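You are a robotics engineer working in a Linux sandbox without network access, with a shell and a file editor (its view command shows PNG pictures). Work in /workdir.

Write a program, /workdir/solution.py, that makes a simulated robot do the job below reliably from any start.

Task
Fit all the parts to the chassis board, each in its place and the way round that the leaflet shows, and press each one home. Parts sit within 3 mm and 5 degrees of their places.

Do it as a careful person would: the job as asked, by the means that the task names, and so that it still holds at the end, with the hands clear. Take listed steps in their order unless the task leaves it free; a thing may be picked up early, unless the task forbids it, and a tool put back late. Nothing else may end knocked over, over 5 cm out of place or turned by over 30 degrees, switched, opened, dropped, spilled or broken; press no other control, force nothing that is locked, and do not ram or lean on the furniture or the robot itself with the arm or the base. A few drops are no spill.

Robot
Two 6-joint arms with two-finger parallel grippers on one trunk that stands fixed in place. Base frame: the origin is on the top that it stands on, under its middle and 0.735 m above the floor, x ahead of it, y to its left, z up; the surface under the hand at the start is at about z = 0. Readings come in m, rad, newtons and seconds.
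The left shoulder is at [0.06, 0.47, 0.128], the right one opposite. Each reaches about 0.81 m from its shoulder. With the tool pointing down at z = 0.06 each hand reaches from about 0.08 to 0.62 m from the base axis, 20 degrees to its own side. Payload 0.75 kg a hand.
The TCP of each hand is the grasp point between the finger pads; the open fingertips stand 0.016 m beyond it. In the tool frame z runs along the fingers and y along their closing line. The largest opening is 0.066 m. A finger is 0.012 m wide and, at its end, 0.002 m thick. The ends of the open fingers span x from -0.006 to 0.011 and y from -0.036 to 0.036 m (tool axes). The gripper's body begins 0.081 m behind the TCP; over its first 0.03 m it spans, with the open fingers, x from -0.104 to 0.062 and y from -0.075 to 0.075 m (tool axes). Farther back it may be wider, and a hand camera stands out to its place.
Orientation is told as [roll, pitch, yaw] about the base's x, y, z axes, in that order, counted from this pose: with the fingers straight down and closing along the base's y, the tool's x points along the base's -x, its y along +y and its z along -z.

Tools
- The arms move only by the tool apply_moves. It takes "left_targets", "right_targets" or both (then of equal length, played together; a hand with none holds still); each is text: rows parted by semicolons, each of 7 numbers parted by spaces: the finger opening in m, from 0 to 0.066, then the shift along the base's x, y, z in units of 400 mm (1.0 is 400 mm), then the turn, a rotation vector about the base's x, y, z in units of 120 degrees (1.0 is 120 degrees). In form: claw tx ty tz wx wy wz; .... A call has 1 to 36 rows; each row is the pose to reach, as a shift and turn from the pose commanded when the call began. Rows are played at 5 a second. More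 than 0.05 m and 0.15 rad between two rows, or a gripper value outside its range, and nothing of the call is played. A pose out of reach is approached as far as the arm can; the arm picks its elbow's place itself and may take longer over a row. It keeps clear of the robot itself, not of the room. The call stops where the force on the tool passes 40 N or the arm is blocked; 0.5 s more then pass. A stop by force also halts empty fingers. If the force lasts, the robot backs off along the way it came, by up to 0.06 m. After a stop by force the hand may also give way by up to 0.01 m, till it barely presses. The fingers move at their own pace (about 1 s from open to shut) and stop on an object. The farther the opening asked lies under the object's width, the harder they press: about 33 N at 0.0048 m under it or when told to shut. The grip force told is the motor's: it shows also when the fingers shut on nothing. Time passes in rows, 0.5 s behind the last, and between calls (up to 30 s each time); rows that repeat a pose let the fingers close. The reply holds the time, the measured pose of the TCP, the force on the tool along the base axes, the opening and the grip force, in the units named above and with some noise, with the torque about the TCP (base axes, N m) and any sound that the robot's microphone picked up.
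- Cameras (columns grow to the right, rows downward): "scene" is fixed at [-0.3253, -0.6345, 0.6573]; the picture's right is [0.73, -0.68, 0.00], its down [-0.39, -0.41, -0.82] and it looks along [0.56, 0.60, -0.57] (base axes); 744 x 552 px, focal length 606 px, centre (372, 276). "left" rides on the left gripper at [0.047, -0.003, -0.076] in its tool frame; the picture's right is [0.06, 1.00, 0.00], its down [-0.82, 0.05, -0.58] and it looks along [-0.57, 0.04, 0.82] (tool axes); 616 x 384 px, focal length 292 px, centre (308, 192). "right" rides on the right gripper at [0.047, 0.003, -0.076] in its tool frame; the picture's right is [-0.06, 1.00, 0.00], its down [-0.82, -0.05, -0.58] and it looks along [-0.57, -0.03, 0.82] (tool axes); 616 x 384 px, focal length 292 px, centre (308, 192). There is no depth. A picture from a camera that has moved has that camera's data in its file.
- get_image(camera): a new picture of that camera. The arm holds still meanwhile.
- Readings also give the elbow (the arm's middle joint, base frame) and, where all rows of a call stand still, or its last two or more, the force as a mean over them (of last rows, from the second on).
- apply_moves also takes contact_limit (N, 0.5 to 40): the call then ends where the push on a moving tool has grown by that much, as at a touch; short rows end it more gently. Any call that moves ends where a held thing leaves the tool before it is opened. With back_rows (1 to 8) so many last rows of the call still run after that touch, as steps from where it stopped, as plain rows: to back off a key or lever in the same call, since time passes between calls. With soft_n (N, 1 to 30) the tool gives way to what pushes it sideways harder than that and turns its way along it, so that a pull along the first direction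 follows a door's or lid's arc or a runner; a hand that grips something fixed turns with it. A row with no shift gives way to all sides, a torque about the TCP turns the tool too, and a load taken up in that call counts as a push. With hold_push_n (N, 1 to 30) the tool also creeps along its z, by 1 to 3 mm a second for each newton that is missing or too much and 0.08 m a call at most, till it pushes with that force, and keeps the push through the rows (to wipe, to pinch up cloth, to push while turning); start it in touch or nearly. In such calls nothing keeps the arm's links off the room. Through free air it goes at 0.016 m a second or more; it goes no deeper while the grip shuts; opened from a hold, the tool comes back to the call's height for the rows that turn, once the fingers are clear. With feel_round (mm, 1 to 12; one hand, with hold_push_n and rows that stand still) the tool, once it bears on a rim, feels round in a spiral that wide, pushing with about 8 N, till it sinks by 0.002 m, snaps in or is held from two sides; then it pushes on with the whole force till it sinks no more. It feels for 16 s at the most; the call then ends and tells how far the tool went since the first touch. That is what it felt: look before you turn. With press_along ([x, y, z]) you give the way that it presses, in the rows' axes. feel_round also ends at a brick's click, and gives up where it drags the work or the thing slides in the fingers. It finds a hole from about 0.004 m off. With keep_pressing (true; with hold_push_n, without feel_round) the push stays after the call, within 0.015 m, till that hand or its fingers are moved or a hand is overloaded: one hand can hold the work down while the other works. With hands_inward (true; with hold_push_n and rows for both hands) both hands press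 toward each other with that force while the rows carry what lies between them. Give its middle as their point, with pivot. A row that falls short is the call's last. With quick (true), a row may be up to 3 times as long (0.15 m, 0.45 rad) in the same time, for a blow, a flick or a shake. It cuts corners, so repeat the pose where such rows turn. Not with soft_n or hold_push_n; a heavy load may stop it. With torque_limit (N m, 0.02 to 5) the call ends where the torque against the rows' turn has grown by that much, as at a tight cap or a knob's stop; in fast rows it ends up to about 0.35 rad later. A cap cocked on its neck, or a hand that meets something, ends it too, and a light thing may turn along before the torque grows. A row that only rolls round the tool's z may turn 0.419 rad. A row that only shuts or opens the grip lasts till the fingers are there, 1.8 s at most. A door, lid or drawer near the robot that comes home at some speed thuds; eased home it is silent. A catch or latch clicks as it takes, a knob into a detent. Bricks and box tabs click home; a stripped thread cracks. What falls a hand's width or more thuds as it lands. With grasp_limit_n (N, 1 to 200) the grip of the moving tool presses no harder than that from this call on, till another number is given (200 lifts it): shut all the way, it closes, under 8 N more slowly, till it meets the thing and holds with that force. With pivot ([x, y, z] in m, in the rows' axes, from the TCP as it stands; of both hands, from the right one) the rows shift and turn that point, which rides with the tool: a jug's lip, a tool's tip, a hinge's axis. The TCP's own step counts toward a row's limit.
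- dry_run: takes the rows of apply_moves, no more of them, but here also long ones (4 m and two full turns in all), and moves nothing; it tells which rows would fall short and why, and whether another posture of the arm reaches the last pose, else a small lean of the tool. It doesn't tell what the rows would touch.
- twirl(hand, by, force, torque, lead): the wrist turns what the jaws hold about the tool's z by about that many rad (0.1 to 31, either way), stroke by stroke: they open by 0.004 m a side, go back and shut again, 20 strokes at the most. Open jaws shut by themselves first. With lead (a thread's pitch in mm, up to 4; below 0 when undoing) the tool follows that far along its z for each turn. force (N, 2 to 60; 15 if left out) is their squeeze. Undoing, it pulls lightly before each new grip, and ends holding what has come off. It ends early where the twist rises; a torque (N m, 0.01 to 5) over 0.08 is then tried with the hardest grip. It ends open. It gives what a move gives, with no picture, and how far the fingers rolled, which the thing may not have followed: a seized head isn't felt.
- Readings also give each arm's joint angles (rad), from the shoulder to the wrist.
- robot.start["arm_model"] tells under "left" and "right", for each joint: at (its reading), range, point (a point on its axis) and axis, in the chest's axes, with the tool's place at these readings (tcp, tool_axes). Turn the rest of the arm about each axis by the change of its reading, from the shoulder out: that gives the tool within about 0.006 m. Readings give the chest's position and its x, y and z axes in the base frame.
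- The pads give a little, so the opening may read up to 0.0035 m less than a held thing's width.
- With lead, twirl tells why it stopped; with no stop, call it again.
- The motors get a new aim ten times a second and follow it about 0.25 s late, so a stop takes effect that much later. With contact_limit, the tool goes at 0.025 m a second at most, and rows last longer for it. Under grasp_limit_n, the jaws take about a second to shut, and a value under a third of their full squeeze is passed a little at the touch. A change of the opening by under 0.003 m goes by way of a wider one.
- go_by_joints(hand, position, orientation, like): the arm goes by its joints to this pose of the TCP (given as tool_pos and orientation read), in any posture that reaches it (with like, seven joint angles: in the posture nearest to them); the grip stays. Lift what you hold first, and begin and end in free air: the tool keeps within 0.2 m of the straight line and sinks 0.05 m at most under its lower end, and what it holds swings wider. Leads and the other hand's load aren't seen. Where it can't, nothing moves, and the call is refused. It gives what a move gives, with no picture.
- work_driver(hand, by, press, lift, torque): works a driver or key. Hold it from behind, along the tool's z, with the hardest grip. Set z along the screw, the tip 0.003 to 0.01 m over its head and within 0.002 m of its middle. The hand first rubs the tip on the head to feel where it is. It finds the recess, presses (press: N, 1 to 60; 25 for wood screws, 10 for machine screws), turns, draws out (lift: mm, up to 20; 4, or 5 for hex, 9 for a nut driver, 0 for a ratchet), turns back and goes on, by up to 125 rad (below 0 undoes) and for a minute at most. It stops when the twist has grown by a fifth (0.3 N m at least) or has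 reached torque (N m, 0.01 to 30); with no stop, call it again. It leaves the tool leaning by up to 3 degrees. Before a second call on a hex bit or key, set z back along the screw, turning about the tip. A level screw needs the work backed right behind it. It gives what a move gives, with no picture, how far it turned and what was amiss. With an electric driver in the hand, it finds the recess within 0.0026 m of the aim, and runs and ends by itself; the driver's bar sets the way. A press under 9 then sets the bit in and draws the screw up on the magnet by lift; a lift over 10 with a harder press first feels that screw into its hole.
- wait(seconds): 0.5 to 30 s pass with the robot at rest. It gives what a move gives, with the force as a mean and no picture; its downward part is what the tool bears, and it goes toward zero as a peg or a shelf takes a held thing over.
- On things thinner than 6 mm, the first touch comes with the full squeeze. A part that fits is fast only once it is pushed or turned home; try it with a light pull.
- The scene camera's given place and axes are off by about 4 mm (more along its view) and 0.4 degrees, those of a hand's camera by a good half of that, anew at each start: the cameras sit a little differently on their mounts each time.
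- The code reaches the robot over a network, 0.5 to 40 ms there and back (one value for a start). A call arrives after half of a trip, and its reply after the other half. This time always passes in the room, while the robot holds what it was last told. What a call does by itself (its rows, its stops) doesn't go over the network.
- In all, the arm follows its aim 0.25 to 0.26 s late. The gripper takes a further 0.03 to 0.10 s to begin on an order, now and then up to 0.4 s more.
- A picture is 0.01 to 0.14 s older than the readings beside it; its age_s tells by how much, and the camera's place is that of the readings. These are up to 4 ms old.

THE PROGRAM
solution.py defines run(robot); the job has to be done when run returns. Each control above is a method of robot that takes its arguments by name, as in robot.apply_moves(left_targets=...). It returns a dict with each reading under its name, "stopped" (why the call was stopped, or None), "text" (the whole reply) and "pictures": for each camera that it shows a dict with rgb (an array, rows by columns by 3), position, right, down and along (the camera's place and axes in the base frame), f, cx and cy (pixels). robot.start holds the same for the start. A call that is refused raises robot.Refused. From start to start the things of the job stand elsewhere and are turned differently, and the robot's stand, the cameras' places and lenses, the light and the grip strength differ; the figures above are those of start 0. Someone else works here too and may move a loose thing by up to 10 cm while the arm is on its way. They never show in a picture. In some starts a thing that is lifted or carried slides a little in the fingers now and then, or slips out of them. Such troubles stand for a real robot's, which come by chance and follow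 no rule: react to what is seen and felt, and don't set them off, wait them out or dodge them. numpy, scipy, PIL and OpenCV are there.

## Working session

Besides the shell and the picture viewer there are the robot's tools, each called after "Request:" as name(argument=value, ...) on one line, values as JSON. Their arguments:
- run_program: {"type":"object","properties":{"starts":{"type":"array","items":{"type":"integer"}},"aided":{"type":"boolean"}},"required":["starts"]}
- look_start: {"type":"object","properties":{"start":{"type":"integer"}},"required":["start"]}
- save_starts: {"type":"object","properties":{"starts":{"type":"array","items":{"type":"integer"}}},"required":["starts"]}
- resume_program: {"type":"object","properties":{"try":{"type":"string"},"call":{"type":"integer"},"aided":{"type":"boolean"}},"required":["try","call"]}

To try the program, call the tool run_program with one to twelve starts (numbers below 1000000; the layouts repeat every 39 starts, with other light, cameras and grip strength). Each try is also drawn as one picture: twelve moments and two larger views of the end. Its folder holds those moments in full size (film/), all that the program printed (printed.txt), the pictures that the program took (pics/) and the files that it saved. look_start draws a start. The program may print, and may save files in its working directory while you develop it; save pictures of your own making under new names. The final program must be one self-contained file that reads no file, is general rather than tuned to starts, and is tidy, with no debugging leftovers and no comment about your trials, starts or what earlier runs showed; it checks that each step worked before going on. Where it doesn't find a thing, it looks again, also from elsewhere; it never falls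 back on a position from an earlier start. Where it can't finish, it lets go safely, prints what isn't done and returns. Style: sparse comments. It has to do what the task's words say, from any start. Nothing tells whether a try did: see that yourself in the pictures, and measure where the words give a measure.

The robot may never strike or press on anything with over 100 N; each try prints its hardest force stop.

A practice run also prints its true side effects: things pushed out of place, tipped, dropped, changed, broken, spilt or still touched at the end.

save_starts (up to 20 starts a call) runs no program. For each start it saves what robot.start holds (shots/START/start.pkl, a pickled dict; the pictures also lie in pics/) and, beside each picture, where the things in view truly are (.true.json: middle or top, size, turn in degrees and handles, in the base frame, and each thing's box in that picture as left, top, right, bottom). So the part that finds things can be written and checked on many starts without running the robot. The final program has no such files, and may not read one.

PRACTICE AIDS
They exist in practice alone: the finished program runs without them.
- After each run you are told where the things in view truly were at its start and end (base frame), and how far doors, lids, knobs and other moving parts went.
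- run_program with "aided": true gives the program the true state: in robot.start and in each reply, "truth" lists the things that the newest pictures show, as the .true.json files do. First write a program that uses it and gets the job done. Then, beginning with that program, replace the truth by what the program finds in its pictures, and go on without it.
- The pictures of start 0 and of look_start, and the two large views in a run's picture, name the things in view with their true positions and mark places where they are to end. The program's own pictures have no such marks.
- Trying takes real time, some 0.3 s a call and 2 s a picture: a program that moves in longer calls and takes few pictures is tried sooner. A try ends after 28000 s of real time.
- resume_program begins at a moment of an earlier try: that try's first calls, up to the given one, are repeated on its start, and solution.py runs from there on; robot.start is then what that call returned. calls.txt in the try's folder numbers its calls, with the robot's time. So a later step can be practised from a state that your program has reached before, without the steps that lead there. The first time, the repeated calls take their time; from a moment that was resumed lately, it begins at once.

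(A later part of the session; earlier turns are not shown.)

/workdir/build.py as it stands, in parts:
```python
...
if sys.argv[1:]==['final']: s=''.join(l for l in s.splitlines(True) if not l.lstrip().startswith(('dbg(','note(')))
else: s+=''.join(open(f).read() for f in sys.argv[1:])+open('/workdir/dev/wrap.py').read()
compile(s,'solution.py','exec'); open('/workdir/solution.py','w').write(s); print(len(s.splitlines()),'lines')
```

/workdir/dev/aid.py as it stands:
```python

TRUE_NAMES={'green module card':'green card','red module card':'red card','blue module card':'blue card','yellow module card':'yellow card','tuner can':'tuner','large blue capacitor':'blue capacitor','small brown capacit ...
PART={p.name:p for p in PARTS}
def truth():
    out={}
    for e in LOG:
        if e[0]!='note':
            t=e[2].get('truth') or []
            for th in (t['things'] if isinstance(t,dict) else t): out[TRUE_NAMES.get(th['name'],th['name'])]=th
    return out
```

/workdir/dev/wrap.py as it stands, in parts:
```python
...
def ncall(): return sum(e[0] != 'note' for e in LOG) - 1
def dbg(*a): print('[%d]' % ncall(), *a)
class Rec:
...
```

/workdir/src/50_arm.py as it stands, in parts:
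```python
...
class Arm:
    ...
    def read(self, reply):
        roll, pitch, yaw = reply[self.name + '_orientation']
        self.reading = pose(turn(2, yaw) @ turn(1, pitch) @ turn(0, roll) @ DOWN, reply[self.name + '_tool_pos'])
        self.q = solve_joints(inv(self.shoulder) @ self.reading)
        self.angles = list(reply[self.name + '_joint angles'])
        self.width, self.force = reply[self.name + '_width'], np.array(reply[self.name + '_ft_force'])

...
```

Request:
run_program(starts=[1,9,14,16,24,38], aided=true)

```text
start 1: the program ran to its end; ended at 520 s after 405 calls; force stops 0; side effects: none; picture: runs/010_start1/film.png
truly, at the start (base frame, m): chassis board middle [0.355, 0.03, 0.027], turned -90.0 degrees; green module card middle [0.462, 0.31, 0.043], turned -90.0 degrees; red module card middle [0.38, -0.18, 0.043], turned -90.0 degrees; blue module card middle [0.298, 0.38, 0.043], turned -90.0 degrees; yellow module card middle [0.462, -0.18, 0.043], turned -90.0 degrees; flyback transformer middle [0.38, 0.53, 0.018], turned 160.0 degrees; silver heat sink middle [0.559, -0.338, 0.009], turned -122.0 degrees; yellow transformer middle [0.299, -0.401, 0.019], turned -60.0 degrees; gold heat sink middle [0.223, 0.295, 0.02], turned -100.0 degrees; tuner can middle [0.231, 0.409, 0.034], turned -140.0 degrees; large blue capacitor middle [0.451, -0.387, 0.012], turned -178.0 degrees; small brown capacitor middle [0.354, 0.442, 0.011], turned 0.0 degrees; delay line middle [0.505, 0.156, 0.016], turned -100.0 degrees; long chip middle [0.248, -0.237, 0.018], turned -91.0 degrees; mains choke middle [0.487, 0.015, 0.019], turned -151.0 degrees; fuse carrier middle [0.556, 0.311, 0.011], turned 93.0 degrees
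truly, at the end (base frame, m): chassis board middle [0.355, 0.03, 0.027], turned -90.0 degrees; green module card middle [0.462, 0.31, 0.043], turned -90.0 degrees; red module card middle [0.38, -0.18, 0.043], turned -90.0 degrees; blue module card middle [0.298, 0.38, 0.043], turned -90.0 degrees; yellow module card middle [0.429, -0.063, 0.066], turned 91.0 degrees; silver heat sink middle [0.559, -0.338, 0.009], turned -122.0 degrees; yellow transformer middle [0.369, 0.029, 0.055], turned 93.0 degrees; gold heat sink middle [0.223, 0.295, 0.02], turned -100.0 degrees; tuner can middle [0.356, -0.078, 0.064], turned -90.0 degrees; large blue capacitor middle [0.451, -0.387, 0.013], turned -178.0 degrees; small brown capacitor middle [0.354, 0.442, 0.011], turned 0.0 degrees; delay line middle [0.505, 0.156, 0.016], turned -100.0 degrees; long chip middle [0.248, -0.237, 0.018], turned -91.0 degrees; mains choke middle [0.487, 0.015, 0.019], turned -151.0 degrees; fuse carrier middle [0.556, 0.311, 0.011], turned 93.0 degrees; blue relay middle [0.198, -0.293, 0.008], turned 161.0 degrees
] down 0 -3 [-0.39 -3.33  1.83 -0.    1.3   4.4 ] F [-2.  -2.4  1.7] w 1.4
[302] settled 12 [-0.55  0.59  0.64]
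[303] down 3 0 [ 2.43  0.83  0.66 -0.05  5.3  -3.22] F [5.7 4.3 3.7] w 1.4
[310] settled 6 [-0.59 -0.05  0.29]
[311] down -3 0 [-3.23 -0.95  1.67 -4.91  1.36  1.28] F [-5.  -5.5  0.8] w 1.4
[323] settled 11 [-0.03  0.15  1.45]
[324] down 0 2 [-0.36  1.8   1.66 -2.03  0.29 -1.6 ] F [1.  0.9 5.4] w 1.4
[332] settled 7 [-0.09 -0.59 -0.24]
[333] down 0 -2 [ 0.06 -1.74  1.87  0.08 -1.62  0.96] F [4.1 3.5 4.2] w 1.4
[339] settled 5 [ 0.39 -0.39 -0.01]
[340] down 2 0 [2.11 0.94 2.41 1.66 1.02 4.12] F [6.5 7.2 1.3] w 1.4
[353] settled 12 [-0.59 -0.49 -0.75]
[354] down -2 0 [-1.15 -1.32  1.53 -2.9  -1.62  0.57] F [-0.6  0.3  8.5] w 1.4
[361] settled 6 [ 0.09 -0.65 -0.22]
[362] down 0 1 [ 0.87  0.66  1.59 -5.19 -5.85  2.09] F [1.2 0.2 2.5] w 1.4
[366] settled 3 [ 0.52 -0.    0.37]
[367] down 0 -1 [ 0.16 -0.65  1.58 -0.08 -1.77  2.83] F [6.8 5.8 2.1] w 1.4
[376] settled 8 [ 0.73 -0.58  0.12]
[377] down 1 0 [ 0.39 -0.07  2.55  0.01  3.32 -0.93] F [1.8 1.5 1.3] w 1.4
[383] settled 5 [-0.06  0.47 -0.16]
[384] down -1 0 [-0.91 -0.36  1.65  0.03  1.32  0.86] F [6.4 6.6 2.2] w 1.4
[387] settled 2 [0.04 0.15 0.06]
[388] down 0 0 [ 0.36 -0.67  1.65 -2.05  0.27  0.94] F [3.7 3.8 2.1] w 1.4
[389] press -1 [-0.21 -0.05  1.36  2.22  3.49 -3.71] F [-1.3 -2.8  6.6] w 1.4
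[390] press -4 [-0.62  0.36  1.17  4.1   3.38 -0.73] F [ 0.  -0.4 11.3] w 1.4
[391] press -8 [-1.5   1.11  0.96  9.08 10.34 -0.12] F [ 0.8 -0.4 16. ] w 1.4
[392] press -12 [-1.98  1.49  0.78 16.2  17.41 -1.34] F [-3.2 -2.4 14.7] w 1.4
[393] press -16 [-1.94  1.57  0.25 17.99 24.27  1.36] F [-0.2 -0.3 18.5] w 1.4
[394] press -20 [-1.22  1.71 -1.01 20.4  22.53 -5.37] F [ -6.2 -10.   18.2] w 1.4
[395] press -25 [-1.17  2.06 -2.   23.11 25.37 -0.94] F [-4.8 -5.7 21.2] w 1.4
[396] press -30 [-1.91  2.34 -2.05 30.24 29.45 -1.54] F [-6.2 -8.3 24.9] w 1.4
[397] press -36 [-3.3   2.96 -2.29 33.07 38.35  0.9 ] F [-7.8 -8.1 30.7] w 1.4
[398] ease [-0.81  0.91 -0.43  5.16  5.43 -2.34] F [-4.5 -6.  -1.7] w 1.4
[399] pressed in hand [ -0.26  -0.18  -2.04 -10.7   34.12  -2.57] [1.86 5.02] w 1.4
[400] pull [-1.7  -0.31  2.7   2.63  4.67  2.74] F [-6.3 -6.1 -2. ] w 1.4
[401] back [-0.1   1.   -2.55  0.69  0.73 -0.79] F [2.7 3.5 8.3] w 1.4
[402] open [ 1.12 -0.19 -5.16 -3.29 -2.24 -1.52] F [0.6 0.5 2.4] w 10.200000000000001
[404] final [-1.15  1.26  2.99 20.11 67.12 -1.23]
real 733 in calls 707, calls 405 pics 42 sim 520

start 9: the program ran to its end; ended at 359 s after 262 calls; force stops 0; side effects: ch choke is still touched; picture: runs/010_start9/film.png
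truly, at the start (base frame, m): chassis board middle [0.355, 0.03, 0.027], turned -90.0 degrees; green module card middle [0.462, 0.31, 0.043], turned -90.0 degrees; red module card middle [0.38, -0.18, 0.043], turned -90.0 degrees; blue module card middle [0.298, 0.38, 0.043], turned -90.0 degrees; yellow module card middle [0.462, -0.18, 0.043], turned -90.0 degrees; flyback transformer middle [0.596, 0.346, 0.018], turned 75.0 degrees; silver heat sink middle [0.532, -0.416, 0.009], turned 16.0 degrees; yellow transformer middle [0.233, -0.254, 0.03], turned 133.0 degrees; tuner can middle [0.497, -0.077, 0.034], turned 151.0 degrees; large blue capacitor middle [0.525, -0.158, 0.03], turned -166.0 degrees; small brown capacitor middle [0.407, 0.499, 0.01], turned 108.0 degrees; delay line middle [0.224, 0.337, 0.016], turned 173.0 degrees; long chip middle [0.251, -0.367, 0.018], turned -50.0 degrees; mains choke middle [0.3, -0.17, 0.032], turned 115.0 degrees; fuse carrier middle [0.221, 0.178, 0.022], turned -94.0 degrees; blue relay middle [0.338, -0.412, 0.008], turned 55.0 degrees
truly, at the end (base frame, m): chassis board middle [0.355, 0.03, 0.027], turned -90.0 degrees; green module card middle [0.462, 0.31, 0.043], turned -90.0 degrees; blue module card middle [0.298, 0.38, 0.043], turned -90.0 degrees; yellow module card middle [0.462, -0.18, 0.043], turned -90.0 degrees; flyback transformer middle [0.596, 0.346, 0.018], turned 75.0 degrees; silver heat sink middle [0.532, -0.416, 0.009], turned 16.0 degrees; gold heat sink middle [0.244, 0.239, 0.023], turned 61.0 degrees; tuner can middle [0.497, -0.077, 0.034], turned 151.0 degrees; large blue capacitor middle [0.525, -0.157, 0.029], turned -171.0 degrees; small brown capacitor middle [0.407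, 0.499, 0.01], turned 108.0 degrees; delay line middle [0.224, 0.337, 0.016], turned 173.0 degrees; long chip middle [0.251, -0.367, 0.018], turned -50.0 degrees; mains choke middle [0.288, 0.148, 0.051], turned 90.0 degrees; fuse carrier middle [0.221, 0.178, 0.022], turned -94.0 degrees; short chip middle [0.338, 0.447, 0.007], turned -147.0 degrees; grey work board middle [0.37, 0.03, 0.006], turned -90.0 degrees
settled 9 [-0.21 -0.24 -0.91]
[240] down 1 0 [ 1.18 -0.75  3.82 -0.43  0.29  1.99] F [0.1 0.7 3.4] w 13.799999999999999
[244] settled 3 [ 0.42 -0.43 -0.13]
[245] down -1 0 [-0.9  -0.42  3.51 -6.28  0.06 -4.59] F [ 0.3 -0.1  2.6] w 13.799999999999999
[251] settled 5 [-0.51  0.32  0.61]
[252] down 0 0 [ 0.54 -0.29  4.03 -2.21  2.24  2.01] F [-2.4 -4.7  2.7] w 13.799999999999999
[253] press -1 [-0.93  0.66  3.86  1.02  9.34 -0.01] F [ 0.1 -2.2  3.7] w 13.799999999999999
[254] press -4 [-2.09  1.23  3.69  3.46 15.4  -3.56] F [-1.4 -4.9  6.5] w 13.799999999999999
[255] press -8 [-3.26  1.89  3.92  9.05 22.66 -0.12] F [ 0.6 -1.5  7. ] w 13.799999999999999
[256] press -12 [-5.08  2.56  3.77 12.2  31.74 -4.24] F [-0.8 -4.1  9.5] w 13.799999999999999
[257] press -16 [-6.94  2.99  3.75 11.74 42.81 -4.21] F [ 0.7  1.  11.6] w 14.0
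[258] press -20 [-7.82  3.43  3.6  14.01 49.91 -5.78] F [ 0.8  0.7 12.7] w 13.799999999999999
[259] press -25 [-9.51  3.3   3.46 17.52 58.24  0.61] F [ 0.2 -1.7 15.2] w 13.799999999999999
[260] press -30 [-11.72   4.32   3.28  16.81  63.07  -5.99] F [-2.9 -6.  17.4] w 13.799999999999999
[261] press -36 [-13.49   4.76   3.29  22.56  78.47  -4.28] F [ 0.7 -0.4 20. ] w 13.799999999999999
Traceback (most recent call last):
  File "solution.py", line 1328, in run
    try: n+=bool(one(b,robot,PART[name],np.array(tr[name]['centre'])+np.r_[at(b.chassis,CHASSIS.centre)[:2]-tr['chassis board']['centre'][:2],0]))
                 ~~~^^^^^^^^^^^^^^^^^^^^^^^^^^^^^^^^^^^^^^^^^^^^^^^^^^^^^^^^^^^^^^^^^^^^^^^^^^^^^^^^^^^^^^^^^^^^^^^^^^^^^^^^^^^^^^^^^^^^^^^^^^^^^
  File "solution.py", line 1311, in one
    b.glide(arm,to(0,0,1),.006,0); rep('ease'); inhand('pressed')
    ~~~~~~~^^^^^^^^^^^^^^^^^^^^^^
  File "solution.py", line 1127, in glide
    stop = self.send(arm, [arm.command_for(q, h) for q, h in zip(postures, heading)], **options)
  File "solution.py", line 1094, in send
    reply = self.robot.apply_moves(**{arm.name + '_targets': text}, **options)
  File "solution.py", line 1344, in f
    t = time.time(); rep = getattr(s.r, n)(**kw); s.spent += time.time() - t; LOG.append((n, kw, s.pack(rep))); s.last = rep
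                           ~~~~~~~~~~~~~~~^^^^^^
Refused: row 1 steps farther than a row can; nothing moved
real 568 in calls 546, calls 261 pics 32 sim 359

start 14: the program ran to its end; ended at 646 s after 542 calls; force stops 1, the hardest at 46 N; side effects: none; picture: runs/010_start14/film.png
truly, at the start (base frame, m): chassis board middle [0.305, -0.07, 0.027], turned -90.0 degrees; green module card middle [0.412, 0.21, 0.043], turned -90.0 degrees; red module card middle [0.33, -0.28, 0.043], turned -90.0 degrees; blue module card middle [0.248, 0.28, 0.043], turned -90.0 degrees; yellow module card middle [0.412, -0.28, 0.043], turned -90.0 degrees; flyback transformer middle [0.184, 0.254, 0.042], turned 19.0 degrees; silver heat sink middle [0.304, -0.477, 0.018], turned -4.0 degrees; yellow transformer middle [0.511, -0.339, 0.017], turned -16.0 degrees; gold heat sink middle [0.295, 0.403, 0.009], turned 10.0 degrees; tuner can middle [0.461, 0.039, 0.034], turned -177.0 degrees; large blue capacitor middle [0.412, -0.405, 0.04], turned -49.0 degrees; small brown capacitor middle [0.35, 0.342, 0.011], turned -4.0 degrees; delay line middle [0.355, 0.38, 0.005], turned 155.0 degrees; mains choke middle [0.438, -0.186, 0.019], turned -68.0 degrees; fuse carrier middle [0.5, 0.233, 0.006], turned 101.0 degrees; blue relay middle [0.25, -0.273, 0.031], turned 45.0 degrees
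truly, at the end (base frame, m): chassis board middle [0.305, -0.07, 0.027], turned -90.0 degrees; green module card middle [0.412, 0.21, 0.043], turned -90.0 degrees; red module card middle [0.422, -0.185, 0.053], turned 69.0 degrees; blue module card middle [0.248, 0.28, 0.043], turned -90.0 degrees; yellow module card middle [0.346, -0.157, 0.072], turned 70.0 degrees; flyback transformer middle [0.317, 0.034, 0.065], turned -89.0 degrees; silver heat sink middle [0.304, -0.477, 0.017], turned 0.0 degrees; yellow transformer middle [0.511, -0.339, 0.017], turned -16.0 degrees; gold heat sink middle [0.295, 0.403, 0.009], turned 10.0 degrees; tuner can middle [0.461, 0.039, 0.034], turned -177.0 degrees; large blue capacitor middle [0.364, -0.029, 0.079], turned 111.0 degrees; small brown capacitor middle [0.35, 0.342, 0.011], turned -4.0 degrees; delay line middle [0.355, 0.38, 0.005], turned 155.0 degrees; long chip middle [0.187, -0.285, 0.018], turned 110.0 degrees; fuse carrier middle [0.483, 0.271, 0.006], turned -152.0 degrees; blue relay middle [0.468, -0.205, 0.046], turned -146.0 degrees
6.22   0.3  -19.41   6.47] F [0.8 0.9 0.6] w 0.0
[457] settled 5 [-0.22  0.39  0.3 ]
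[458] down -3 0 [ -0.55   2.61  -6.17   9.27 -18.28   4.57] F [0.4 0.8 1.5] w 0.0
[467] settled 8 [0.01 0.56 0.23]
[468] down 0 2 [  1.06   0.89  -5.75  -7.82 -15.54   1.48] F [-1.3 -0.5  2. ] w 0.0
[473] settled 4 [0.21 0.38 0.12]
[474] down 0 -2 [  1.44  -2.44  -4.46  -4.8  -14.56   0.49] F [-0.1  0.4  1.9] w 0.0
[480] settled 5 [ 0.58  0.19 -0.36]
[481] down 2 0 [  4.03  -0.34  -4.83  -4.76 -18.51  -0.53] F [-0.3  0.   1.2] w 0.0
[486] settled 4 [-0.32 -0.07 -0.99]
[487] down -2 0 [ -1.57  -0.3   -3.48  -6.84 -14.55  -0.45] F [-0.1 -0.2  2.3] w 0.0
[495] settled 7 [ 0.37  0.02 -1.07]
[496] down 0 1 [ 0.85  1.06 -0.56 -0.02 -4.41 -0.45] F [ 0.1 -0.2  1.3] w 0.0
[505] settled 8 [ 0.87 -0.15  0.03]
[506] down 0 -1 [ 0.46 -0.74 -0.38 -0.08 -0.43  1.53] F [ 1.  -0.4  1.4] w 0.0
[514] settled 7 [ 0.01 -0.11 -0.36]
[515] down 1 0 [ 1.78  0.06 -0.86 -0.06 -1.42 -0.49] F [0.4 0.4 1.2] w 0.0
[520] settled 4 [-0.03  0.16  0.42]
[521] down -1 0 [-1.19 -0.09 -0.09  1.95 -2.41  1.56] F [0.4 0.5 2.2] w 0.0
[523] settled 1 [-0.43 -0.03  0.03]
[524] down 0 0 [ 0.54 -0.4   1.03  1.97 -4.4   2.57] F [0.3 0.  1.4] w 0.0
[525] press -1 [ 0.47 -0.38 -1.77  2.   -4.41  2.52] F [0.4 1.1 1.4] w 0.0
[526] press -4 [ 1.15 -0.66 -5.37  1.99 -2.41  3.43] F [-0.3  0.2  1.8] w 0.0
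[527] press -8 [ 0.58 -0.77 -8.88 -2.98 -2.5  -0.61] F [-2.8 -5.3  3.2] w 0.0
[528] press -12 [ 0.48 -0.77 -8.88 -2.98 -2.5  -0.61] F [-1.  -2.6 10.5] w 0.0
[529] press -16 [ 0.48 -0.77 -8.88 -2.98 -2.5  -0.61] F [-1.6 -3.7 17. ] w 0.0
[530] press -20 [ 0.39 -0.81 -8.88 -1.05  1.53  1.37] F [-2.3 -6.  21.6] w 0.0
[531] press -25 [ 0.32 -0.79 -8.88 -0.1   4.54  1.35] F [-4.1 -9.  28.6] w 0.0
[532] press -30 [ 0.2  -0.81 -8.79  6.76 13.64  1.23] F [ -7.7 -15.2  32.1] w 0.0
[533]    reply {'stopped': 'stopped in row 10 (right hand): the force on the tool passed its limit at 46 N (the readings are from after the stop); the commanded pose is now the measured one'}
[534] ease [-0.49 -1.13  2.62 -3.16  4.53 -2.41] F [ 0.  -0.4 -2. ] w 0.0
[535] pressed in hand [-0.45  0.14 -0.28  2.7  35.02 10.52] [-1.49  3.94] w 0.0
[536] pull [-2.83 -2.42 12.63  1.88 15.51  1.42] F [-1.6 -5.3 -0.2] w 0.0
[537] back [-3.89 -1.82  6.41  4.89 20.51  1.35] F [0.2 0.8 1.5] w 0.0
[538] open [-3.54 -1.76  5.92  2.9  18.51  1.31] F [-0.5  1.1  1.6] w 24.0
[541] final [ 0.91 -0.88  2.7  32.97 65.56 -1.54]
real 810 in calls 776, calls 542 pics 41 sim 646

start 16: the program ran to its end; ended at 396 s after 279 calls; force stops 0; side effects: ch tuner is still touched; picture: runs/010_start16/film.png
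truly, at the start (base frame, m): chassis board middle [0.355, 0.03, 0.027], turned -90.0 degrees; green module card middle [0.462, 0.31, 0.043], turned -90.0 degrees; red module card middle [0.38, -0.18, 0.043], turned -90.0 degrees; blue module card middle [0.298, 0.38, 0.043], turned -90.0 degrees; yellow module card middle [0.462, -0.18, 0.043], turned -90.0 degrees; flyback transformer middle [0.57, 0.3, 0.021], turned 156.0 degrees; silver heat sink middle [0.22, -0.077, 0.02], turned 71.0 degrees; yellow transformer middle [0.472, -0.411, 0.019], turned -87.0 degrees; gold heat sink middle [0.245, 0.29, 0.022], turned -38.0 degrees; tuner can middle [0.491, 0.172, 0.036], turned 12.0 degrees; large blue capacitor middle [0.188, -0.359, 0.012], turned -90.0 degrees; small brown capacitor middle [0.231, 0.369, 0.021], turned 180.0 degrees; delay line middle [0.389, 0.415, 0.034], turned 50.0 degrees; long chip middle [0.204, -0.234, 0.008], turned -88.0 degrees; mains choke middle [0.478, -0.088, 0.022], turned 41.0 degrees; fuse carrier middle [0.337, 0.475, 0.011], turned 8.0 degrees
truly, at the end (base frame, m): chassis board middle [0.355, 0.03, 0.027], turned -90.0 degrees; green module card middle [0.462, 0.31, 0.043], turned -90.0 degrees; red module card middle [0.38, -0.18, 0.043], turned -90.0 degrees; blue module card middle [0.298, 0.38, 0.043], turned -90.0 degrees; yellow module card middle [0.462, -0.18, 0.043], turned -90.0 degrees; flyback transformer middle [0.57, 0.3, 0.021], turned 156.0 degrees; silver heat sink middle [0.22, -0.077, 0.02], turned 71.0 degrees; yellow transformer middle [0.378, 0.028, 0.056], turned 90.0 degrees; gold heat sink middle [0.245, 0.29, 0.022], turned -38.0 degrees; tuner can middle [0.359, -0.079, 0.06], turned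 -90.0 degrees; small brown capacitor middle [0.231, 0.369, 0.021], turned -177.0 degrees; long chip middle [0.204, -0.234, 0.008], turned -88.0 degrees; mains choke middle [0.478, -0.092, 0.021], turned 38.0 degrees; fuse carrier middle [0.337, 0.475, 0.011], turned 8.0 degrees; blue relay middle [0.19, -0.318, 0.008], turned -82.0 degrees; white thermistor middle [0.55, -0.239, 0.007], turned -94.0 degrees
 0.53 -0.11]
[245] down 0 -1 [ 0.79 -0.77  4.6   3.6  -1.99 -0.72] F [1. 1. 5.] w 52.8
[256] settled 10 [0.04 0.58 0.16]
[257] down 1 0 [ 1.5   2.46  5.04  4.18 -1.34  8.88] F [-0.3  0.7  3.4] w 52.8
[261] settled 3 [0.49 0.36 0.07]
[262] down -1 0 [ 0.34  0.98  4.52  1.88 -6.03  5.22] F [-0.4  1.   3.7] w 52.8
[268] settled 5 [ 0.42  0.14 -0.32]
[269] down 0 0 [ 0.4   0.52  4.98  5.15 -2.66 -4.28] F [1.  0.6 3. ] w 52.8
[270] press -1 [ 0.21  0.78  4.    5.37 -4.56 -0.29] F [-0.1  2.5  4.4] w 52.8
[271] press -4 [ 0.24  0.79  3.91  7.1  -7.16 -2.86] F [-2.1  4.7  7.1] w 52.8
[272] press -8 [  0.37   0.81   3.83   4.51 -16.73  -6.17] F [-2.7 10.3 13.5] w 52.8
[273] press -12 [  0.48   0.75   3.63   8.23 -18.2   -9.66] F [-5.9 14.2 15.1] w 52.8
[274] press -16 [  1.7    0.35   3.19   9.03 -26.65 -11.56] F [-8.8 15.6 17.8] w 52.8
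[275]    reply {'heard': 'snap'}
[275] press -20 [  2.06   0.32  -0.56  -2.25 -25.83  -1.81] F [-6.  12.8 17.3] w 52.8
[276] press -25 [  2.65   0.38  -0.64  -1.58 -32.25  -6.74] F [-6.8 17.3 21.1] w 52.8
[277] press -30 [  2.93   0.44  -0.59   0.54 -38.67  -6.31] F [-8.5 20.1 23.8] w 52.8
[278] press -36 [  4.25   0.73  -0.51   4.97 -47.77  -6.73] F [-11.7  24.2  27. ] w 53.0
Traceback (most recent call last):
  File "solution.py", line 1328, in run
    try: n+=bool(one(b,robot,PART[name],np.array(tr[name]['centre'])+np.r_[at(b.chassis,CHASSIS.centre)[:2]-tr['chassis board']['centre'][:2],0]))
                 ~~~^^^^^^^^^^^^^^^^^^^^^^^^^^^^^^^^^^^^^^^^^^^^^^^^^^^^^^^^^^^^^^^^^^^^^^^^^^^^^^^^^^^^^^^^^^^^^^^^^^^^^^^^^^^^^^^^^^^^^^^^^^^^^
  File "solution.py", line 1311, in one
    b.glide(arm,to(0,0,1),.006,0); rep('ease'); inhand('pressed')
    ~~~~~~~^^^^^^^^^^^^^^^^^^^^^^
  File "solution.py", line 1127, in glide
    stop = self.send(arm, [arm.command_for(q, h) for q, h in zip(postures, heading)], **options)
  File "solution.py", line 1094, in send
    reply = self.robot.apply_moves(**{arm.name + '_targets': text}, **options)
  File "solution.py", line 1344, in f
    t = time.time(); rep = getattr(s.r, n)(**kw); s.spent += time.time() - t; LOG.append((n, kw, s.pack(rep))); s.last = rep
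                           ~~~~~~~~~~~~~~~^^^^^^
Refused: row 1 steps farther than a row can; nothing moved
real 563 in calls 538, calls 278 pics 35 sim 396

start 24: the program ran to its end; ended at 491 s after 416 calls; force stops 4, the hardest at 43 N; side effects: ch foam left is still touched; picture: runs/010_start24/film.png
truly, at the start (base frame, m): chassis board middle [0.355, -0.02, 0.027], turned -90.0 degrees; green module card middle [0.462, 0.26, 0.043], turned -90.0 degrees; red module card middle [0.38, -0.23, 0.043], turned -90.0 degrees; blue module card middle [0.298, 0.33, 0.043], turned -90.0 degrees; yellow module card middle [0.462, -0.23, 0.043], turned -90.0 degrees; flyback transformer middle [0.248, 0.435, 0.017], turned 16.0 degrees; silver heat sink middle [0.526, -0.402, 0.017], turned 44.0 degrees; yellow transformer middle [0.244, -0.452, 0.014], turned 104.0 degrees; gold heat sink middle [0.323, 0.437, 0.009], turned 15.0 degrees; tuner can middle [0.213, 0.241, 0.017], turned 0.0 degrees; large blue capacitor middle [0.506, -0.471, 0.013], turned 58.0 degrees; small brown capacitor middle [0.384, 0.276, 0.034], turned 40.0 degrees; delay line middle [0.544, 0.264, 0.009], turned -136.0 degrees; long chip middle [0.364, -0.466, 0.007], turned 75.0 degrees; mains choke middle [0.204, -0.324, 0.009], turned -62.0 degrees; fuse carrier middle [0.486, 0.404, 0.011], turned -5.0 degrees
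truly, at the end (base frame, m): chassis board middle [0.356, -0.02, 0.027], turned -90.0 degrees; green module card middle [0.293, -0.008, 0.059], turned 154.0 degrees; red module card middle [0.38, -0.23, 0.043], turned -90.0 degrees; yellow module card middle [0.462, -0.23, 0.043], turned -90.0 degrees; flyback transformer middle [0.248, 0.435, 0.017], turned 16.0 degrees; silver heat sink middle [0.527, -0.402, 0.017], turned 41.0 degrees; yellow transformer middle [0.244, -0.452, 0.014], turned 104.0 degrees; gold heat sink middle [0.323, 0.437, 0.009], turned 15.0 degrees; tuner can middle [0.212, 0.241, 0.017], turned 0.0 degrees; large blue capacitor middle [0.506, -0.471, 0.013], turned 58.0 degrees; small brown capacitor middle [0.356, 0.077, 0.066], turned -76.0 degrees; delay line middle [0.546, 0.261, 0.005], turned -139.0 degrees; long chip middle [0.33, -0.072, 0.049], turned -98.0 degrees; mains choke middle [0.204, -0.324, 0.008], turned -62.0 degrees; fuse carrier middle [0.506, 0.398, 0.006], turned -53.0 degrees; blue relay middle [0.511, -0.149, 0.019], turned 144.0 degrees
 F [ 0.9 -3.2  1. ] w 21.9
[357] final [  1.12   1.12   5.86 110.29 -49.37 -25.44]
[361] fuse carrier at [479.87 406.52   6.41] up [-0.02 -0.03  1.  ] [8.89 8.28 8.95 6.32 8.88 7.46]
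[361] grip pad [0. 0. 5.] close [0. 1. 0.] appr [ 0.  0. -1.] w 11.000001
[374] not settled [-2.24  2.06 -7.19]
[385] settled 10 [ 0.46  0.55 -1.46]
[386] width 0.0 24.0 moved [ 0.47 -0.12 -0.58  2.56  4.77  1.61]
[387] width 0.0 [ 0.4  0.  -2.7]
[388] lift in hand [  0.79   0.07   0.69   0.52   5.24 -11.32] [-1.56  3.48] w 0.0
[401] not settled [-2.3  -2.03  1.74]
[402] hover in hand [ 1.26 -1.56  0.27  1.32  5.32  3.78] [-0.02  2.91] w 0.0
[402] seat corr [-0.6  -0.05  0.35 -2.67 -2.31 -7.24] (np.float64(0.1214532111496601), np.float64(3120.2906483600664))
[407]    reply {'stopped': 'stopped in row 2 (left hand): the force on the tool passed its limit at 43 N (the readings are from after the stop); the commanded pose is now the measured one'}
[414] not settled [-3.87 -4.29  4.55]
[415]    reply {'stopped': 'stopped in row 4 (left hand): the force on the tool passed its limit at 42 N (the readings are from after the stop); the commanded pose is now the measured one'}
[415] down 0 3 [  4.92  -0.28  14.02   4.7  -14.74  -9.72] F [ 0.3 -0.9  3.8] w 0.0
Traceback (most recent call last):
  File "solution.py", line 1328, in run
    try: n+=bool(one(b,robot,PART[name],np.array(tr[name]['centre'])+np.r_[at(b.chassis,CHASSIS.centre)[:2]-tr['chassis board']['centre'][:2],0]))
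                 ~~~^^^^^^^^^^^^^^^^^^^^^^^^^^^^^^^^^^^^^^^^^^^^^^^^^^^^^^^^^^^^^^^^^^^^^^^^^^^^^^^^^^^^^^^^^^^^^^^^^^^^^^^^^^^^^^^^^^^^^^^^^^^^^
  File "solution.py", line 1306, in one
    b.glide(arm,to(x,y,10),.003,0)
    ~~~~~~~^^^^^^^^^^^^^^^^^^^^^^^
  File "solution.py", line 1127, in glide
    stop = self.send(arm, [arm.command_for(q, h) for q, h in zip(postures, heading)], **options)
  File "solution.py", line 1094, in send
    reply = self.robot.apply_moves(**{arm.name + '_targets': text}, **options)
  File "solution.py", line 1344, in f
    t = time.time(); rep = getattr(s.r, n)(**kw); s.spent += time.time() - t; LOG.append((n, kw, s.pack(rep))); s.last = rep
                           ~~~~~~~~~~~~~~~^^^^^^
Refused: row 1 steps farther than a row can; nothing moved
real 850 in calls 826, calls 415 pics 38 sim 491

start 38: the program ran to its end; ended at 607 s after 496 calls; force stops 0; side effects: none; picture: runs/010_start38/film.png
truly, at the start (base frame, m): chassis board middle [0.355, 0.03, 0.027], turned -90.0 degrees; green module card middle [0.462, 0.31, 0.043], turned -90.0 degrees; red module card middle [0.38, -0.18, 0.043], turned -90.0 degrees; blue module card middle [0.298, 0.38, 0.043], turned -90.0 degrees; yellow module card middle [0.462, -0.18, 0.043], turned -90.0 degrees; flyback transformer middle [0.379, 0.31, 0.047], turned -90.0 degrees; silver heat sink middle [0.39, -0.424, 0.009], turned -177.0 degrees; yellow transformer middle [0.269, -0.404, 0.018], turned 72.0 degrees; gold heat sink middle [0.173, 0.286, 0.009], turned -124.0 degrees; tuner can middle [0.558, 0.325, 0.023], turned 156.0 degrees; large blue capacitor middle [0.479, -0.006, 0.027], turned -87.0 degrees; small brown capacitor middle [0.236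, 0.369, 0.021], turned 88.0 degrees; delay line middle [0.484, 0.174, 0.016], turned -8.0 degrees; long chip middle [0.23, -0.15, 0.018], turned -48.0 degrees; mains choke middle [0.198, -0.307, 0.008], turned -95.0 degrees; fuse carrier middle [0.268, 0.453, 0.011], turned 157.0 degrees
truly, at the end (base frame, m): chassis board middle [0.356, 0.03, 0.027], turned -90.0 degrees; green module card middle [0.462, 0.31, 0.043], turned -90.0 degrees; red module card middle [0.38, -0.18, 0.043], turned -90.0 degrees; blue module card middle [0.298, 0.38, 0.043], turned -90.0 degrees; yellow module card middle [0.429, -0.065, 0.064], turned -90.0 degrees; flyback transformer middle [0.332, 0.135, 0.055], turned -87.0 degrees; silver heat sink middle [0.39, -0.424, 0.009], turned -177.0 degrees; yellow transformer middle [0.269, -0.404, 0.018], turned 72.0 degrees; gold heat sink middle [0.173, 0.286, 0.009], turned -124.0 degrees; tuner can middle [0.359, -0.076, 0.061], turned -90.0 degrees; large blue capacitor middle [0.481, -0.005, 0.027], turned -87.0 degrees; small brown capacitor middle [0.236, 0.369, 0.021], turned 88.0 degrees; delay line middle [0.484, 0.174, 0.016], turned -8.0 degrees; long chip middle [0.23, -0.15, 0.018], turned -48.0 degrees; mains choke middle [0.198, -0.307, 0.008], turned -95.0 degrees; fuse carrier middle [0.268, 0.453, 0.011], turned 157.0 degrees
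.36 -1.83  3.93  6.54 -0.53 -0.21] F [4.8 6.5 6.8] w 1.3
[395] settled 6 [ 0.56 -0.47  0.35]
[396] down 3 0 [ 2.17 -0.94  4.07 -0.25  6.02  1.45] F [5.7 5.2 4.2] w 1.3
[404] settled 7 [-0.66  0.21 -0.06]
[405] down -3 0 [-3.32 -0.06  4.98  2.53  4.4  -0.54] F [1.1 1.8 2. ] w 1.3
[418] not settled [0.14 1.77 2.94]
[419] down 0 2 [-0.48  3.06  5.29  7.72  4.22 -0.21] F [6.4 6.6 1.8] w 1.3
[426] settled 6 [-0.15 -0.49 -0.86]
[427] down 0 -2 [ 0.37 -1.53  4.32  2.6   1.35 -0.46] F [7.  7.4 0.5] w 1.3
[435] settled 7 [0.13 0.69 0.67]
[436] down 2 0 [ 0.62  1.87  5.04  9.67  8.27 -0.98] F [ 3.1  3.5 12.1] w 1.3
[443] settled 6 [ 0.18  0.4  -0.12]
[444] down -2 0 [-2.2  -0.89  2.47 -0.42  3.26  1.34] F [0.1 0.1 2.8] w 1.4
[447] settled 2 [-0.33 -0.42 -0.08]
[448] down 0 1 [-0.22  1.08  5.01  0.69  1.32 -3.67] F [2.7 1.9 9.3] w 1.3
[455] settled 6 [ 0.12 -0.28  0.72]
[456] down 0 -1 [-0.41 -1.44  4.07 -3.35  1.25 -0.88] F [1.9 0.7 5.3] w 1.3
[463] settled 6 [-0.24 -0.53  0.9 ]
[464] down 1 0 [ 0.25 -1.08  4.3  -2.3   2.12  1.21] F [-0.6 -0.8  2.8] w 1.3
[469] settled 4 [ 0.34 -0.19 -0.52]
[470] down -1 0 [-1.83 -0.8   4.08 -0.41  3.32 -0.69] F [4.7 4.1 3.5] w 1.4
[478] settled 7 [ 0.26 -0.22  0.2 ]
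[479] down 0 0 [ 0.78 -0.67  4.03  1.64  1.39 -3.53] F [-2.9 -3.  -0.3] w 1.3
[480] press -1 [-0.7  -0.17  3.32  1.65  3.2   1.47] F [-5.9 -7.6  4.5] w 1.4
[481]    reply {'heard': 'snap'}
[481] press -4 [-1.61 -0.35 -0.08  1.58  6.31 -0.43] F [1.2 2.6 6.2] w 1.4
[482] press -8 [-1.57 -0.29 -0.33  6.54  9.3   1.93] F [ 1.3  2.8 12.3] w 1.4
[483] press -12 [-1.59  0.07 -0.46 11.47 13.42  0.28] F [ 1.   1.2 14.9] w 1.4
[484] press -16 [-1.89  0.18 -0.52 13.45 17.35  2.44] F [-5.9 -7.4 16.3] w 1.4
[485] press -20 [-1.76  0.74 -0.69 16.42 18.59 -3.39] F [-4.2 -4.3 19.4] w 1.4
[486] press -25 [-1.8   1.36 -0.62 18.44 25.38  0.77] F [-3.8 -5.3 23.1] w 1.6
[487] press -30 [-1.83  1.51 -0.65 25.35 27.57 -0.85] F [ -7.8 -11.3  24.2] w 1.6
[488] press -36 [-2.3   4.   -1.1  36.32 34.65 -1.31] F [-5.1 -7.3 27.5] w 2.2
[489] ease [-2.61 -0.66 -0.71 -2.44  8.35 -2.66] F [-5.5 -6.  -1.2] w 1.4
[490] pressed in hand [ 0.23 -0.02  0.09  1.41  4.28 -4.11] [2.6  4.56] w 1.4
[491] pull [-2.27 -0.95 -0.43 -5.86  1.15  3.68] F [-6.4 -4.9 -4.5] w 1.3
[492] back [-2.09 -0.99 -0.59 -0.95  3.34  2.08] F [7.6 9.8 0.4] w 1.3
[493] open [-1.81 -1.7  -0.3  -2.97  3.44 -1.05] F [-4.4 -4.7 -0.9] w 10.3
[495] final [-2.13  0.73  6.16 -2.94  9.76 -2.06]
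real 836 in calls 803, calls 496 pics 43 sim 607
```

```bash
cd /workdir
python3 - <<'E'
s=open('/workdir/dev/wrap.py').read()
s=s.replace("def dbg(*a): print('[%d]' % ncall(), *a)","DBG = open('dbg.txt', 'w')\ndef dbg(*a): print('[%d]' % ncall(), *[round(float(x), 2) if isinstance(x, float) else x for x in a], file=DBG, flush=True)")
open('/workdir/dev/wrap.py','w').write(s)
E
f(){ grep -v 'settled' runs/010_start$1/printed.txt | grep '^\[' | sed -E 's/(\.[0-9])[0-9]+/\1/g; s/ +/ /g' | cut -c1-110; }; sed -n 1,3p runs/010_start1/printed.txt; f 1 | head -70; echo; f 38 | head -66
```

```text
[1] t: 0.8
left_tool_pos: [0.3212, 0.1483, 0.2271]
left_orientation: [0.019, 0.013, -0.005]
[1] t: 0.8
[2] 
[57] ['yellow transformer', 'tuner', 'long chip', 'fuse carrier', 'green card', 'red card', 'blue card', 'yell
[61] yellow transformer at [ 297.9 -400.9 1.9] up [-0.0 -0.0 1. ] [11.1 11.1 8.8 9.4 9.8 7.7]
[61] grip pad [ 0. 0. 16.] close [-0. -1. -0.] appr [ 0.2 0. -0.9] w 26.0
[67] width 26.9 32.8 moved [ 0.7 0.3 0.2 0.9 5.5 15.4]
[68] width 26.9 [-0.5 0.7 -3.4]
[69] lift in hand [ 1.3 -1.3 4.3 -10.7 29.5 -12.4] [ 9.7 12.9] w 26.9
[74] hover in hand [ 1.7 0.3 0.6 12.0 -61.7 -1.8] [11.0 13.2] w 26.9
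[74] seat corr [ 0.3 -0.1 0.4 -1.8 -1.5 0.6] (np.float64(0.9), np.float64(3963.5))
[84] down 0 3 [ 0.7 2.7 4.4 -0.0 -3.3 0.2] F [-1.1 -1.3 3.6] w 26.9
[85] STUCK [-1.4 3.6 5.8 5.9 7.2 -4.1] F [ 0.2 0.8 -2.6] w 26.9
[86] press -1 [ 2.0 0.8 4.2 -3.1 -12.0 2.0] F [-2.5 -1.5 3.3] w 26.9
[87] press -4 [ 3.3 -0.6 4.2 -10.1 -18.9 0.7] F [0. 0.6 9.1] w 26.9
[88] press -8 [ 5.1 -1.9 4.2 -18.1 -24.7 -0.9] F [-3.5 -1.8 7.4] w 26.9
[89] press -12 [ 6.8 -2.3 4.0 -17.2 -35.6 2.8] F [-2.4 -2.5 9.9] w 26.9
[90] press -16 [ 7.6 -3.3 4.0 -24.6 -40.7 -5.5] F [ 0.5 0.7 15.6] w 26.9
[91] press -20 [ 8.0 -4.1 4.1 -28.1 -42.3 0.4] F [-3.5 -3.7 13.7] w 26.9
[92] press -25 [ 9.6 -4.9 4.1 -32.9 -52.1 4.6] F [-2.3 0. 20.6] w 26.9
[93] press -30 [ 11.0 -6.3 4.1 -39.6 -65.2 -6.1 ] F [-0.8 0. 22.3] w 26.9
[94] press -36 [ 12.2 -7.0 4.2 -44.7 -67.8 4.2] F [-3.9 -6.2 20.6] w 26.9
[95] ease [ 1.3 -1.1 5.2 -6.8 -4.0 -1.7] F [-4.9 -5.2 0.6] w 26.9
[96] pressed in hand [ 0.2 0.0 -0.1 0.8 36.1 -2.2] [10.9 13. ] w 26.9
[97] pull [ 1.9 -0.2 4.7 -0.8 0.2 1.1 ] F [ 5.6 7.8 -0.2] w 26.9
[98] back [ 3.5 -1.0 4.4 -5.9 -9.5 1.4] F [3.8 5.3 4.1] w 26.9
[99] open [ 2.8 -0.8 1.9 -6.6 -8.5 3.5] F [3.4 5.2 0.8] w 34.0
[101] final [ 0.2 -0.7 -0.7 -23.7 -45.2 9.0]
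[105] tuner at [230.8 403.3 16.4] up [0.0 0.0 1. ] [3.4 3.1 3.4 3.7 3.1 3.7]
[105] grip pad [ 0. 5.6 34.2] close [-1. 0. 0.] appr [ 0. 0.7 -0.7] w 16.0
[106] reply {'left hand out of reach, approached as far as the arm can': "row 6 (row 6: the arm would meet the
[113] reply {'left hand out of reach, approached as far as the arm can': "row 2 (row 2: the arm would meet the
[114] reply {'left hand out of reach, approached as far as the arm can': "row 1 (row 1: the arm would meet the
[115] reply {'left hand out of reach, approached as far as the arm can': "row 1 (row 1: the arm would meet the
[116] reply {'left hand out of reach, approached as far as the arm can': "row 1 (row 1: the arm would meet the
[117] reply {'left hand out of reach, approached as far as the arm can': "row 1 (row 1: the arm would meet the
[118] reply {'left hand out of reach, approached as far as the arm can': "row 1 (row 1: the arm would meet the
[119] reply {'left hand out of reach, approached as far as the arm can': "row 1 (row 1: the arm would meet the
[120] reply {'left hand out of reach, approached as far as the arm can': "row 1 (row 1: the arm would meet the
[121] reply {'left hand out of reach, approached as far as the arm can': "row 1 (row 1: the arm would meet the
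[122] reply {'left hand out of reach, approached as far as the arm can': "row 1 (row 1: the arm would meet the
[123] reply {'left hand out of reach, approached as far as the arm can': "row 1 (row 1: the arm would meet the
[124] reply {'left hand out of reach, approached as far as the arm can': "row 1 (row 1: the arm would meet the
[125] width 15.0 32.7 moved [-0.1 -0.0 -0.0 1.2 -2.0 -0.5]
[126] width 15.0 [-0.4 0.2 -3.7]
[127] lift in hand [-3.2 1.2 0.2 5.0 65.3 28.2 ] [4.2 6.1] w 15.0
[132] hover in hand [ 0.7 1.3 1.7 57.4 -10.7 -17.0] [2.6 6.4] w 15.0
[132] seat corr [-0.3 0.5 -0.3 4.9 -3.8 0.6] (np.float64(0.9), np.float64(1892.7))
[144] down 0 3 [ 2.9 4.4 5.5 10.7 -8.9 -7.2] F [-0.4 -1.4 2. ] w 15.0
[153] down 0 -3 [ 0.3 -0.4 4.9 16.3 0.9 -4.0] F [ 0. -6.1 8.5] w 15.0
[161] down 3 0 [ 3.8 1.5 5.4 17.3 0.2 -2.3] F [ 0. -3. 8.4] w 15.0
[171] down -3 0 [-2.1 0.0 4.2 1.4 1.0 -2.5 ] F [-0.8 1.3 3.8] w 15.0
[175] down 0 2 [-0.4 2.0 4.5 5.4 -0.2 -1.0] F [ 1.5 -7.1 3.3] w 15.0
[182] down 0 -2 [ 0.4 -0.7 4.6 7.4 -2.0 0.9] F [ 0.7 -4.2 5.5] w 15.0
[188] down 2 0 [ 3.1 1.5 5.2 8.5 -5.7 -1.7] F [ 0.2 -4.1 4.9] w 15.0
[197] down -2 0 [-2.3 1.3 3.8 9.2 7.1 0.8] F [-1.9 4.6 3.6] w 15.0
[208] down 0 1 [ 1.6 2.3 4.7 6.6 -4.0 -7.4] F [-0.6 0.2 4.4] w 15.0
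[215] down 0 -1 [-0.9 0.6 3.2 8.3 2.7 -3.0] F [-2.1 4.3 4.9] w 15.0
[224] down 1 0 [ 2.3 0.2 4.9 3.4 -1.2 -8.9] F [ 1. -8.7 3.3] w 15.0
[227] down -1 0 [-1.0 0.9 4.7 3.4 -0.9 0.3] F [ 1.5 -3.7 1.3] w 15.0
[235] down 0 0 [ 1.1 1.8 4.4 14.5 -3.4 -2.2] F [ 0.7 -3.2 6.1] w 15.0
[236] press -1 [ 1.8 2.4 4.4 16.6 -5.0 -7.4] F [-0.1 -3.4 8.3] w 15.0
[237] press -4 [ 1.8 3.0 4.3 20.7 -8.4 -6.6] F [ 0.1 -3.7 8.9] w 15.0
[238] press -8 [ 1.9 3.2 4.3 21.8 -10.3 -3.6] F [-0.6 1.4 10.2] w 15.0
[239] press -12 [ 2.8 3.2 4.5 22.9 -15.1 -1.4] F [-3.5 2.3 13. ] w 15.0
[240] press -16 [ 3.9 3.6 4.3 30.3 -21.8 -2.9] F [-1.4 -1.1 15.2] w 15.0
[241] press -20 [ 4.7 4.1 4.5 38.5 -25.7 -5.8] F [-4.2 -1. 17.1] w 15.0
[242] press -25 [ 5.8 4.4 4.6 45.7 -30.3 -9.4] F [-5.1 9.9 17.1] w 15.0
[243] press -30 [ 7.2 4.6 4.4 50.1 -37.0 -11.1] F [-5.1 2.6 19.7] w 15.0
[244] press -36 [ 9.7 7.5 4.7 58.9 -49.1 -16.4] F [-2.9 7. 20.4] w 15.0
[245] ease [ 0.4 2.5 4.0 7.5 -2.4 -3. ] F [-1.5 7. -0.9] w 15.0

[1] t: 0.8
[2] 
[62] ['flyback transformer', 'yellow transformer', 'tuner', 'long chip', 'fuse carrier', 'green card', 'red ca
[69] flyback transformer at [381.9 311.7 26.9] up [-0.0 0.0 1. ] [9.7 5.6 5.3 5.7 6.0 5.9]
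[69] grip pad [ 0.7 1. 27.1] close [-1. 0. 0.] appr [ 0. 0. -1.] w 39.3
[76] width 39.8 24.4 moved [-0.5 -0.5 -0.9 2.2 -5.9 -0.9]
[77] width 39.8 [-0.5 0.6 -4.3]
[78] lift in hand [-0.2 -0.3 0.1 4.0 2.8 -0.5] [ 8.0 14. ] w 39.8
[82] hover in hand [-0.1 -0.1 0.2 -0.2 1.1 3.7] [ 6.5 14. ] w 39.8
[82] seat corr [ 0.0 0.4 -0.3 -4.5 -3.7 -3.6] (np.float64(0.9), np.float64(1988.7))
[92] down 0 3 [ 0.4 4.1 9.6 6.3 -6.5 -0.3] F [ 0.4 -0.5 12.7] w 39.8
[105] down 0 -3 [ 0.1 -2.3 5.5 6.5 -3.4 -4.3] F [4.5 0.6 9.6] w 39.8
[113] down 3 0 [ 3.7 -0.4 9.3 3.4 -6.3 -1.2] F [-2.3 0.6 14.6] w 39.8
[127] down -3 0 [-0.6 -1.8 5. 1.3 -7.3 -2.3] F [-3. -4.5 8. ] w 39.8
[136] reply {'heard': 'snap'}
[136] down 0 2 [ 0.2 1.2 4.3 5.8 3.5 -5.2] F [-3. 1. 14.1] w 39.8
[137] STUCK [-0.0 1.4 4.6 -5.8 -9.0 0.8] F [-0.8 -2.1 -8.8] w 39.8
[138] press -1 [ 0.4 1.4 4.0 12.6 -0.8 -4.4] F [-2.9 1.9 16.1] w 39.8
[139] press -4 [ 0.7 1.3 3.6 7.9 -14.6 -2.4] F [-3.4 0.7 17.4] w 40.0
[140] press -8 [ 0.8 1.3 3.6 16.0 -11.0 -7.6 ] F [-5.1 5.2 21.1] w 40.0
[141] press -12 [ 0.9 1.2 3.2 12.6 -19.9 -1.6] F [-7.4 6.6 23.8] w 40.0
[142] press -16 [ 1.0 1.7 2.9 27.8 -15.6 -7.9 ] F [-7.5 7.9 27.5] w 40.0
[143] press -20 [ 1.2 2.7 -0.5 19.2 -29.2 2.0] F [-8.4 5.7 24.5] w 40.5
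[144] press -25 [ 1.0 4.4 -5.9 34.7 -18.0 -5.1] F [-7.1 7.3 26.8] w 40.0
[145] press -30 [ 1.3 4.8 -9.1 28.1 -29.7 -3.2] F [-6.8 7.6 27.8] w 40.0
[146] press -36 [ 1.0 5.8 -13.5 37.3 -23.2 -8.3] F [-4.8 9. 30.7] w 40.0
[147] reply {'heard': 'pop'}
[147] ease [-0.4 -0.6 -2.7 -5.4 -3. -0.2] F [-2.1 3.1 -2.4] w 40.0
[148] pressed in hand [ 1.7 -0.6 -0.3 -27.7 -51.8 -1.1] [ 3.4 14.0] w 40.0
[149] pull [ -1.3 -0.1 0.6 5.4 11.7 -11.5] F [-2.8 4.6 -2.6] w 40.0
[150] back [-4.9 5.9 -5.4 -0.1 -1.3 14.0] F [ 0.3 -1. 0.9] w 40.0
[151] open [-3.7 5. -6.4 -4.3 -6.2 18. ] F [ 0.4 -1.7 0.5] w 47.9
[153] final [ 0.7 -0.8 2.1 8.0 -53.9 -25.6]
[157] yellow transformer at [ 281.6 -405.6 6.0] up [-0.3 0.1 0.9] [2.7 2.7 1.9 1.1 1.6 1.3]
[157] no grip
[161] tuner at [556.5 325.5 5.8] up [ 0.0 -0. 1. ] [6.9 6.2 6.6 6.2 5.8 6.5]
[161] grip pad [ 0. 0. 20.1] close [-1. 0. 0.] appr [ 0. 0.7 -0.7] w 16.0
[174] width 14.9 24.9 moved [-0.0 1.2 -0.3 -7.1 3.6 0.0]
[175] width 14.9 [-0.2 -0.5 -2.7]
[176] lift in hand [ -0.4 -1. 1.2 2.2 19.4 -48.0] [1.4 5.9] w 14.9
[185] hover in hand [ 0.1 2.5 -0.5 -13.9 -22.3 -19.8] [1.6 6. ] w 14.9
[185] seat corr [-0.2 0.9 -0.1 5.5 -0.2 1.4] (np.float64(0.8), np.float64(2850.7))
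[197] down 0 3 [ 1.7 4.6 10.1 13.0 -11.6 0.5] F [-1.2 -1.2 10.6] w 14.9
[211] down 0 -3 [ 2.0 -1.8 10.3 9.2 -13.1 -0.8] F [-1.2 0.4 9.9] w 14.9
[219] down 3 0 [ 4.6 1.4 10.3 13.0 -9.5 -0.2] F [-0.7 -4.9 15. ] w 14.9
[233] down -3 0 [-2.6 0.9 10.4 15.9 2.9 -2.4] F [ 0.2 -1.4 13.6] w 14.9
[245] down 0 2 [ 2.4 1.4 9.3 17.9 -1.9 -9.4] F [-2.3 2.5 13.2] w 14.9
[259] down 0 -2 [ 1.8 -2.1 9.9 18.0 -4.6 -4.3] F [-0.2 -0.6 13.8] w 14.9
[267] down 2 0 [ 2.5 -0.2 9.5 0.0 -11.1 -3.5 ] F [ 0.6 -8.9 7.7] w 14.9
[281] down -2 0 [-1.4 1.2 9.8 7.9 -6.1 -2.6] F [-0.7 0.7 17.5] w 14.9
[295] down 0 1 [ 1.5 1.5 9.0 12.9 -6.1 -5.7 ] F [-1.1 -1.7 17.6] w 15.1
[305] down 0 -1 [ 1.0 -0.2 9.3 15.1 -8.1 2.1] F [-1.2 0.8 18.9] w 14.9
[312] down 1 0 [ 2.1 0.1 8.4 7.9 -1.9 -5.3] F [-1.9 4.8 17.9] w 14.9
[326] down -1 0 [ 1.1 -0.1 8.4 4.0 -10.4 -1.8] F [-0.1 0.9 14.2] w 15.1
[334] down 0 0 [ 1.1 -0. 8.4 7.9 -1.9 -5.3] F [-0.8 -1. 13.8] w 15.1
[335] press -1 [ 1.2 0.1 8.1 9.0 -6.8 -4.3] F [-1.1 -1.7 16.6] w 15.1
[336] press -4 [ 1.3 0.1 8.0 11.0 -9.6 -6.2] F [-4.4 6.5 18.3] w 15.1
[337] press -8 [ 1.5 0.3 7.9 11.0 -10.3 -3.9] F [-3.7 2.9 18.3] w 15.1
[338] press -12 [ 1.8 0.8 7.5 16.2 -14.3 -0.3] F [-4.8 2.2 21.8] w 15.1
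[339] press -16 [ 1.9 1.3 7.3 24.2 -16.2 -1.7] F [-4.5 0.3 24.6] w 15.1
[340] press -20 [ 2.1 1.4 7.1 27.3 -16.1 0.2] F [-5.4 2.7 26.1] w 15.2
[341] press -25 [ 2.6 1.5 6.9 34.6 -23.4 3.0] F [-7.2 3.2 30.2] w 15.5
[342] reply {'heard': 'snap'}
[342] press -30 [ 2.2 2.5 0.9 34.6 -22.1 2.5] F [-7.6 7.2 28.4] w 15.5
[343] press -36 [ 2.4 2.5 0.8 35.6 -24.8 -0.4] F [-8.1 9.1 30.2] w 15.5
[344] ease [ 0.9 1.8 0.8 8.9 -1.2 -5.6] F [ 5.7 -8.5 3.8] w 15.5
```

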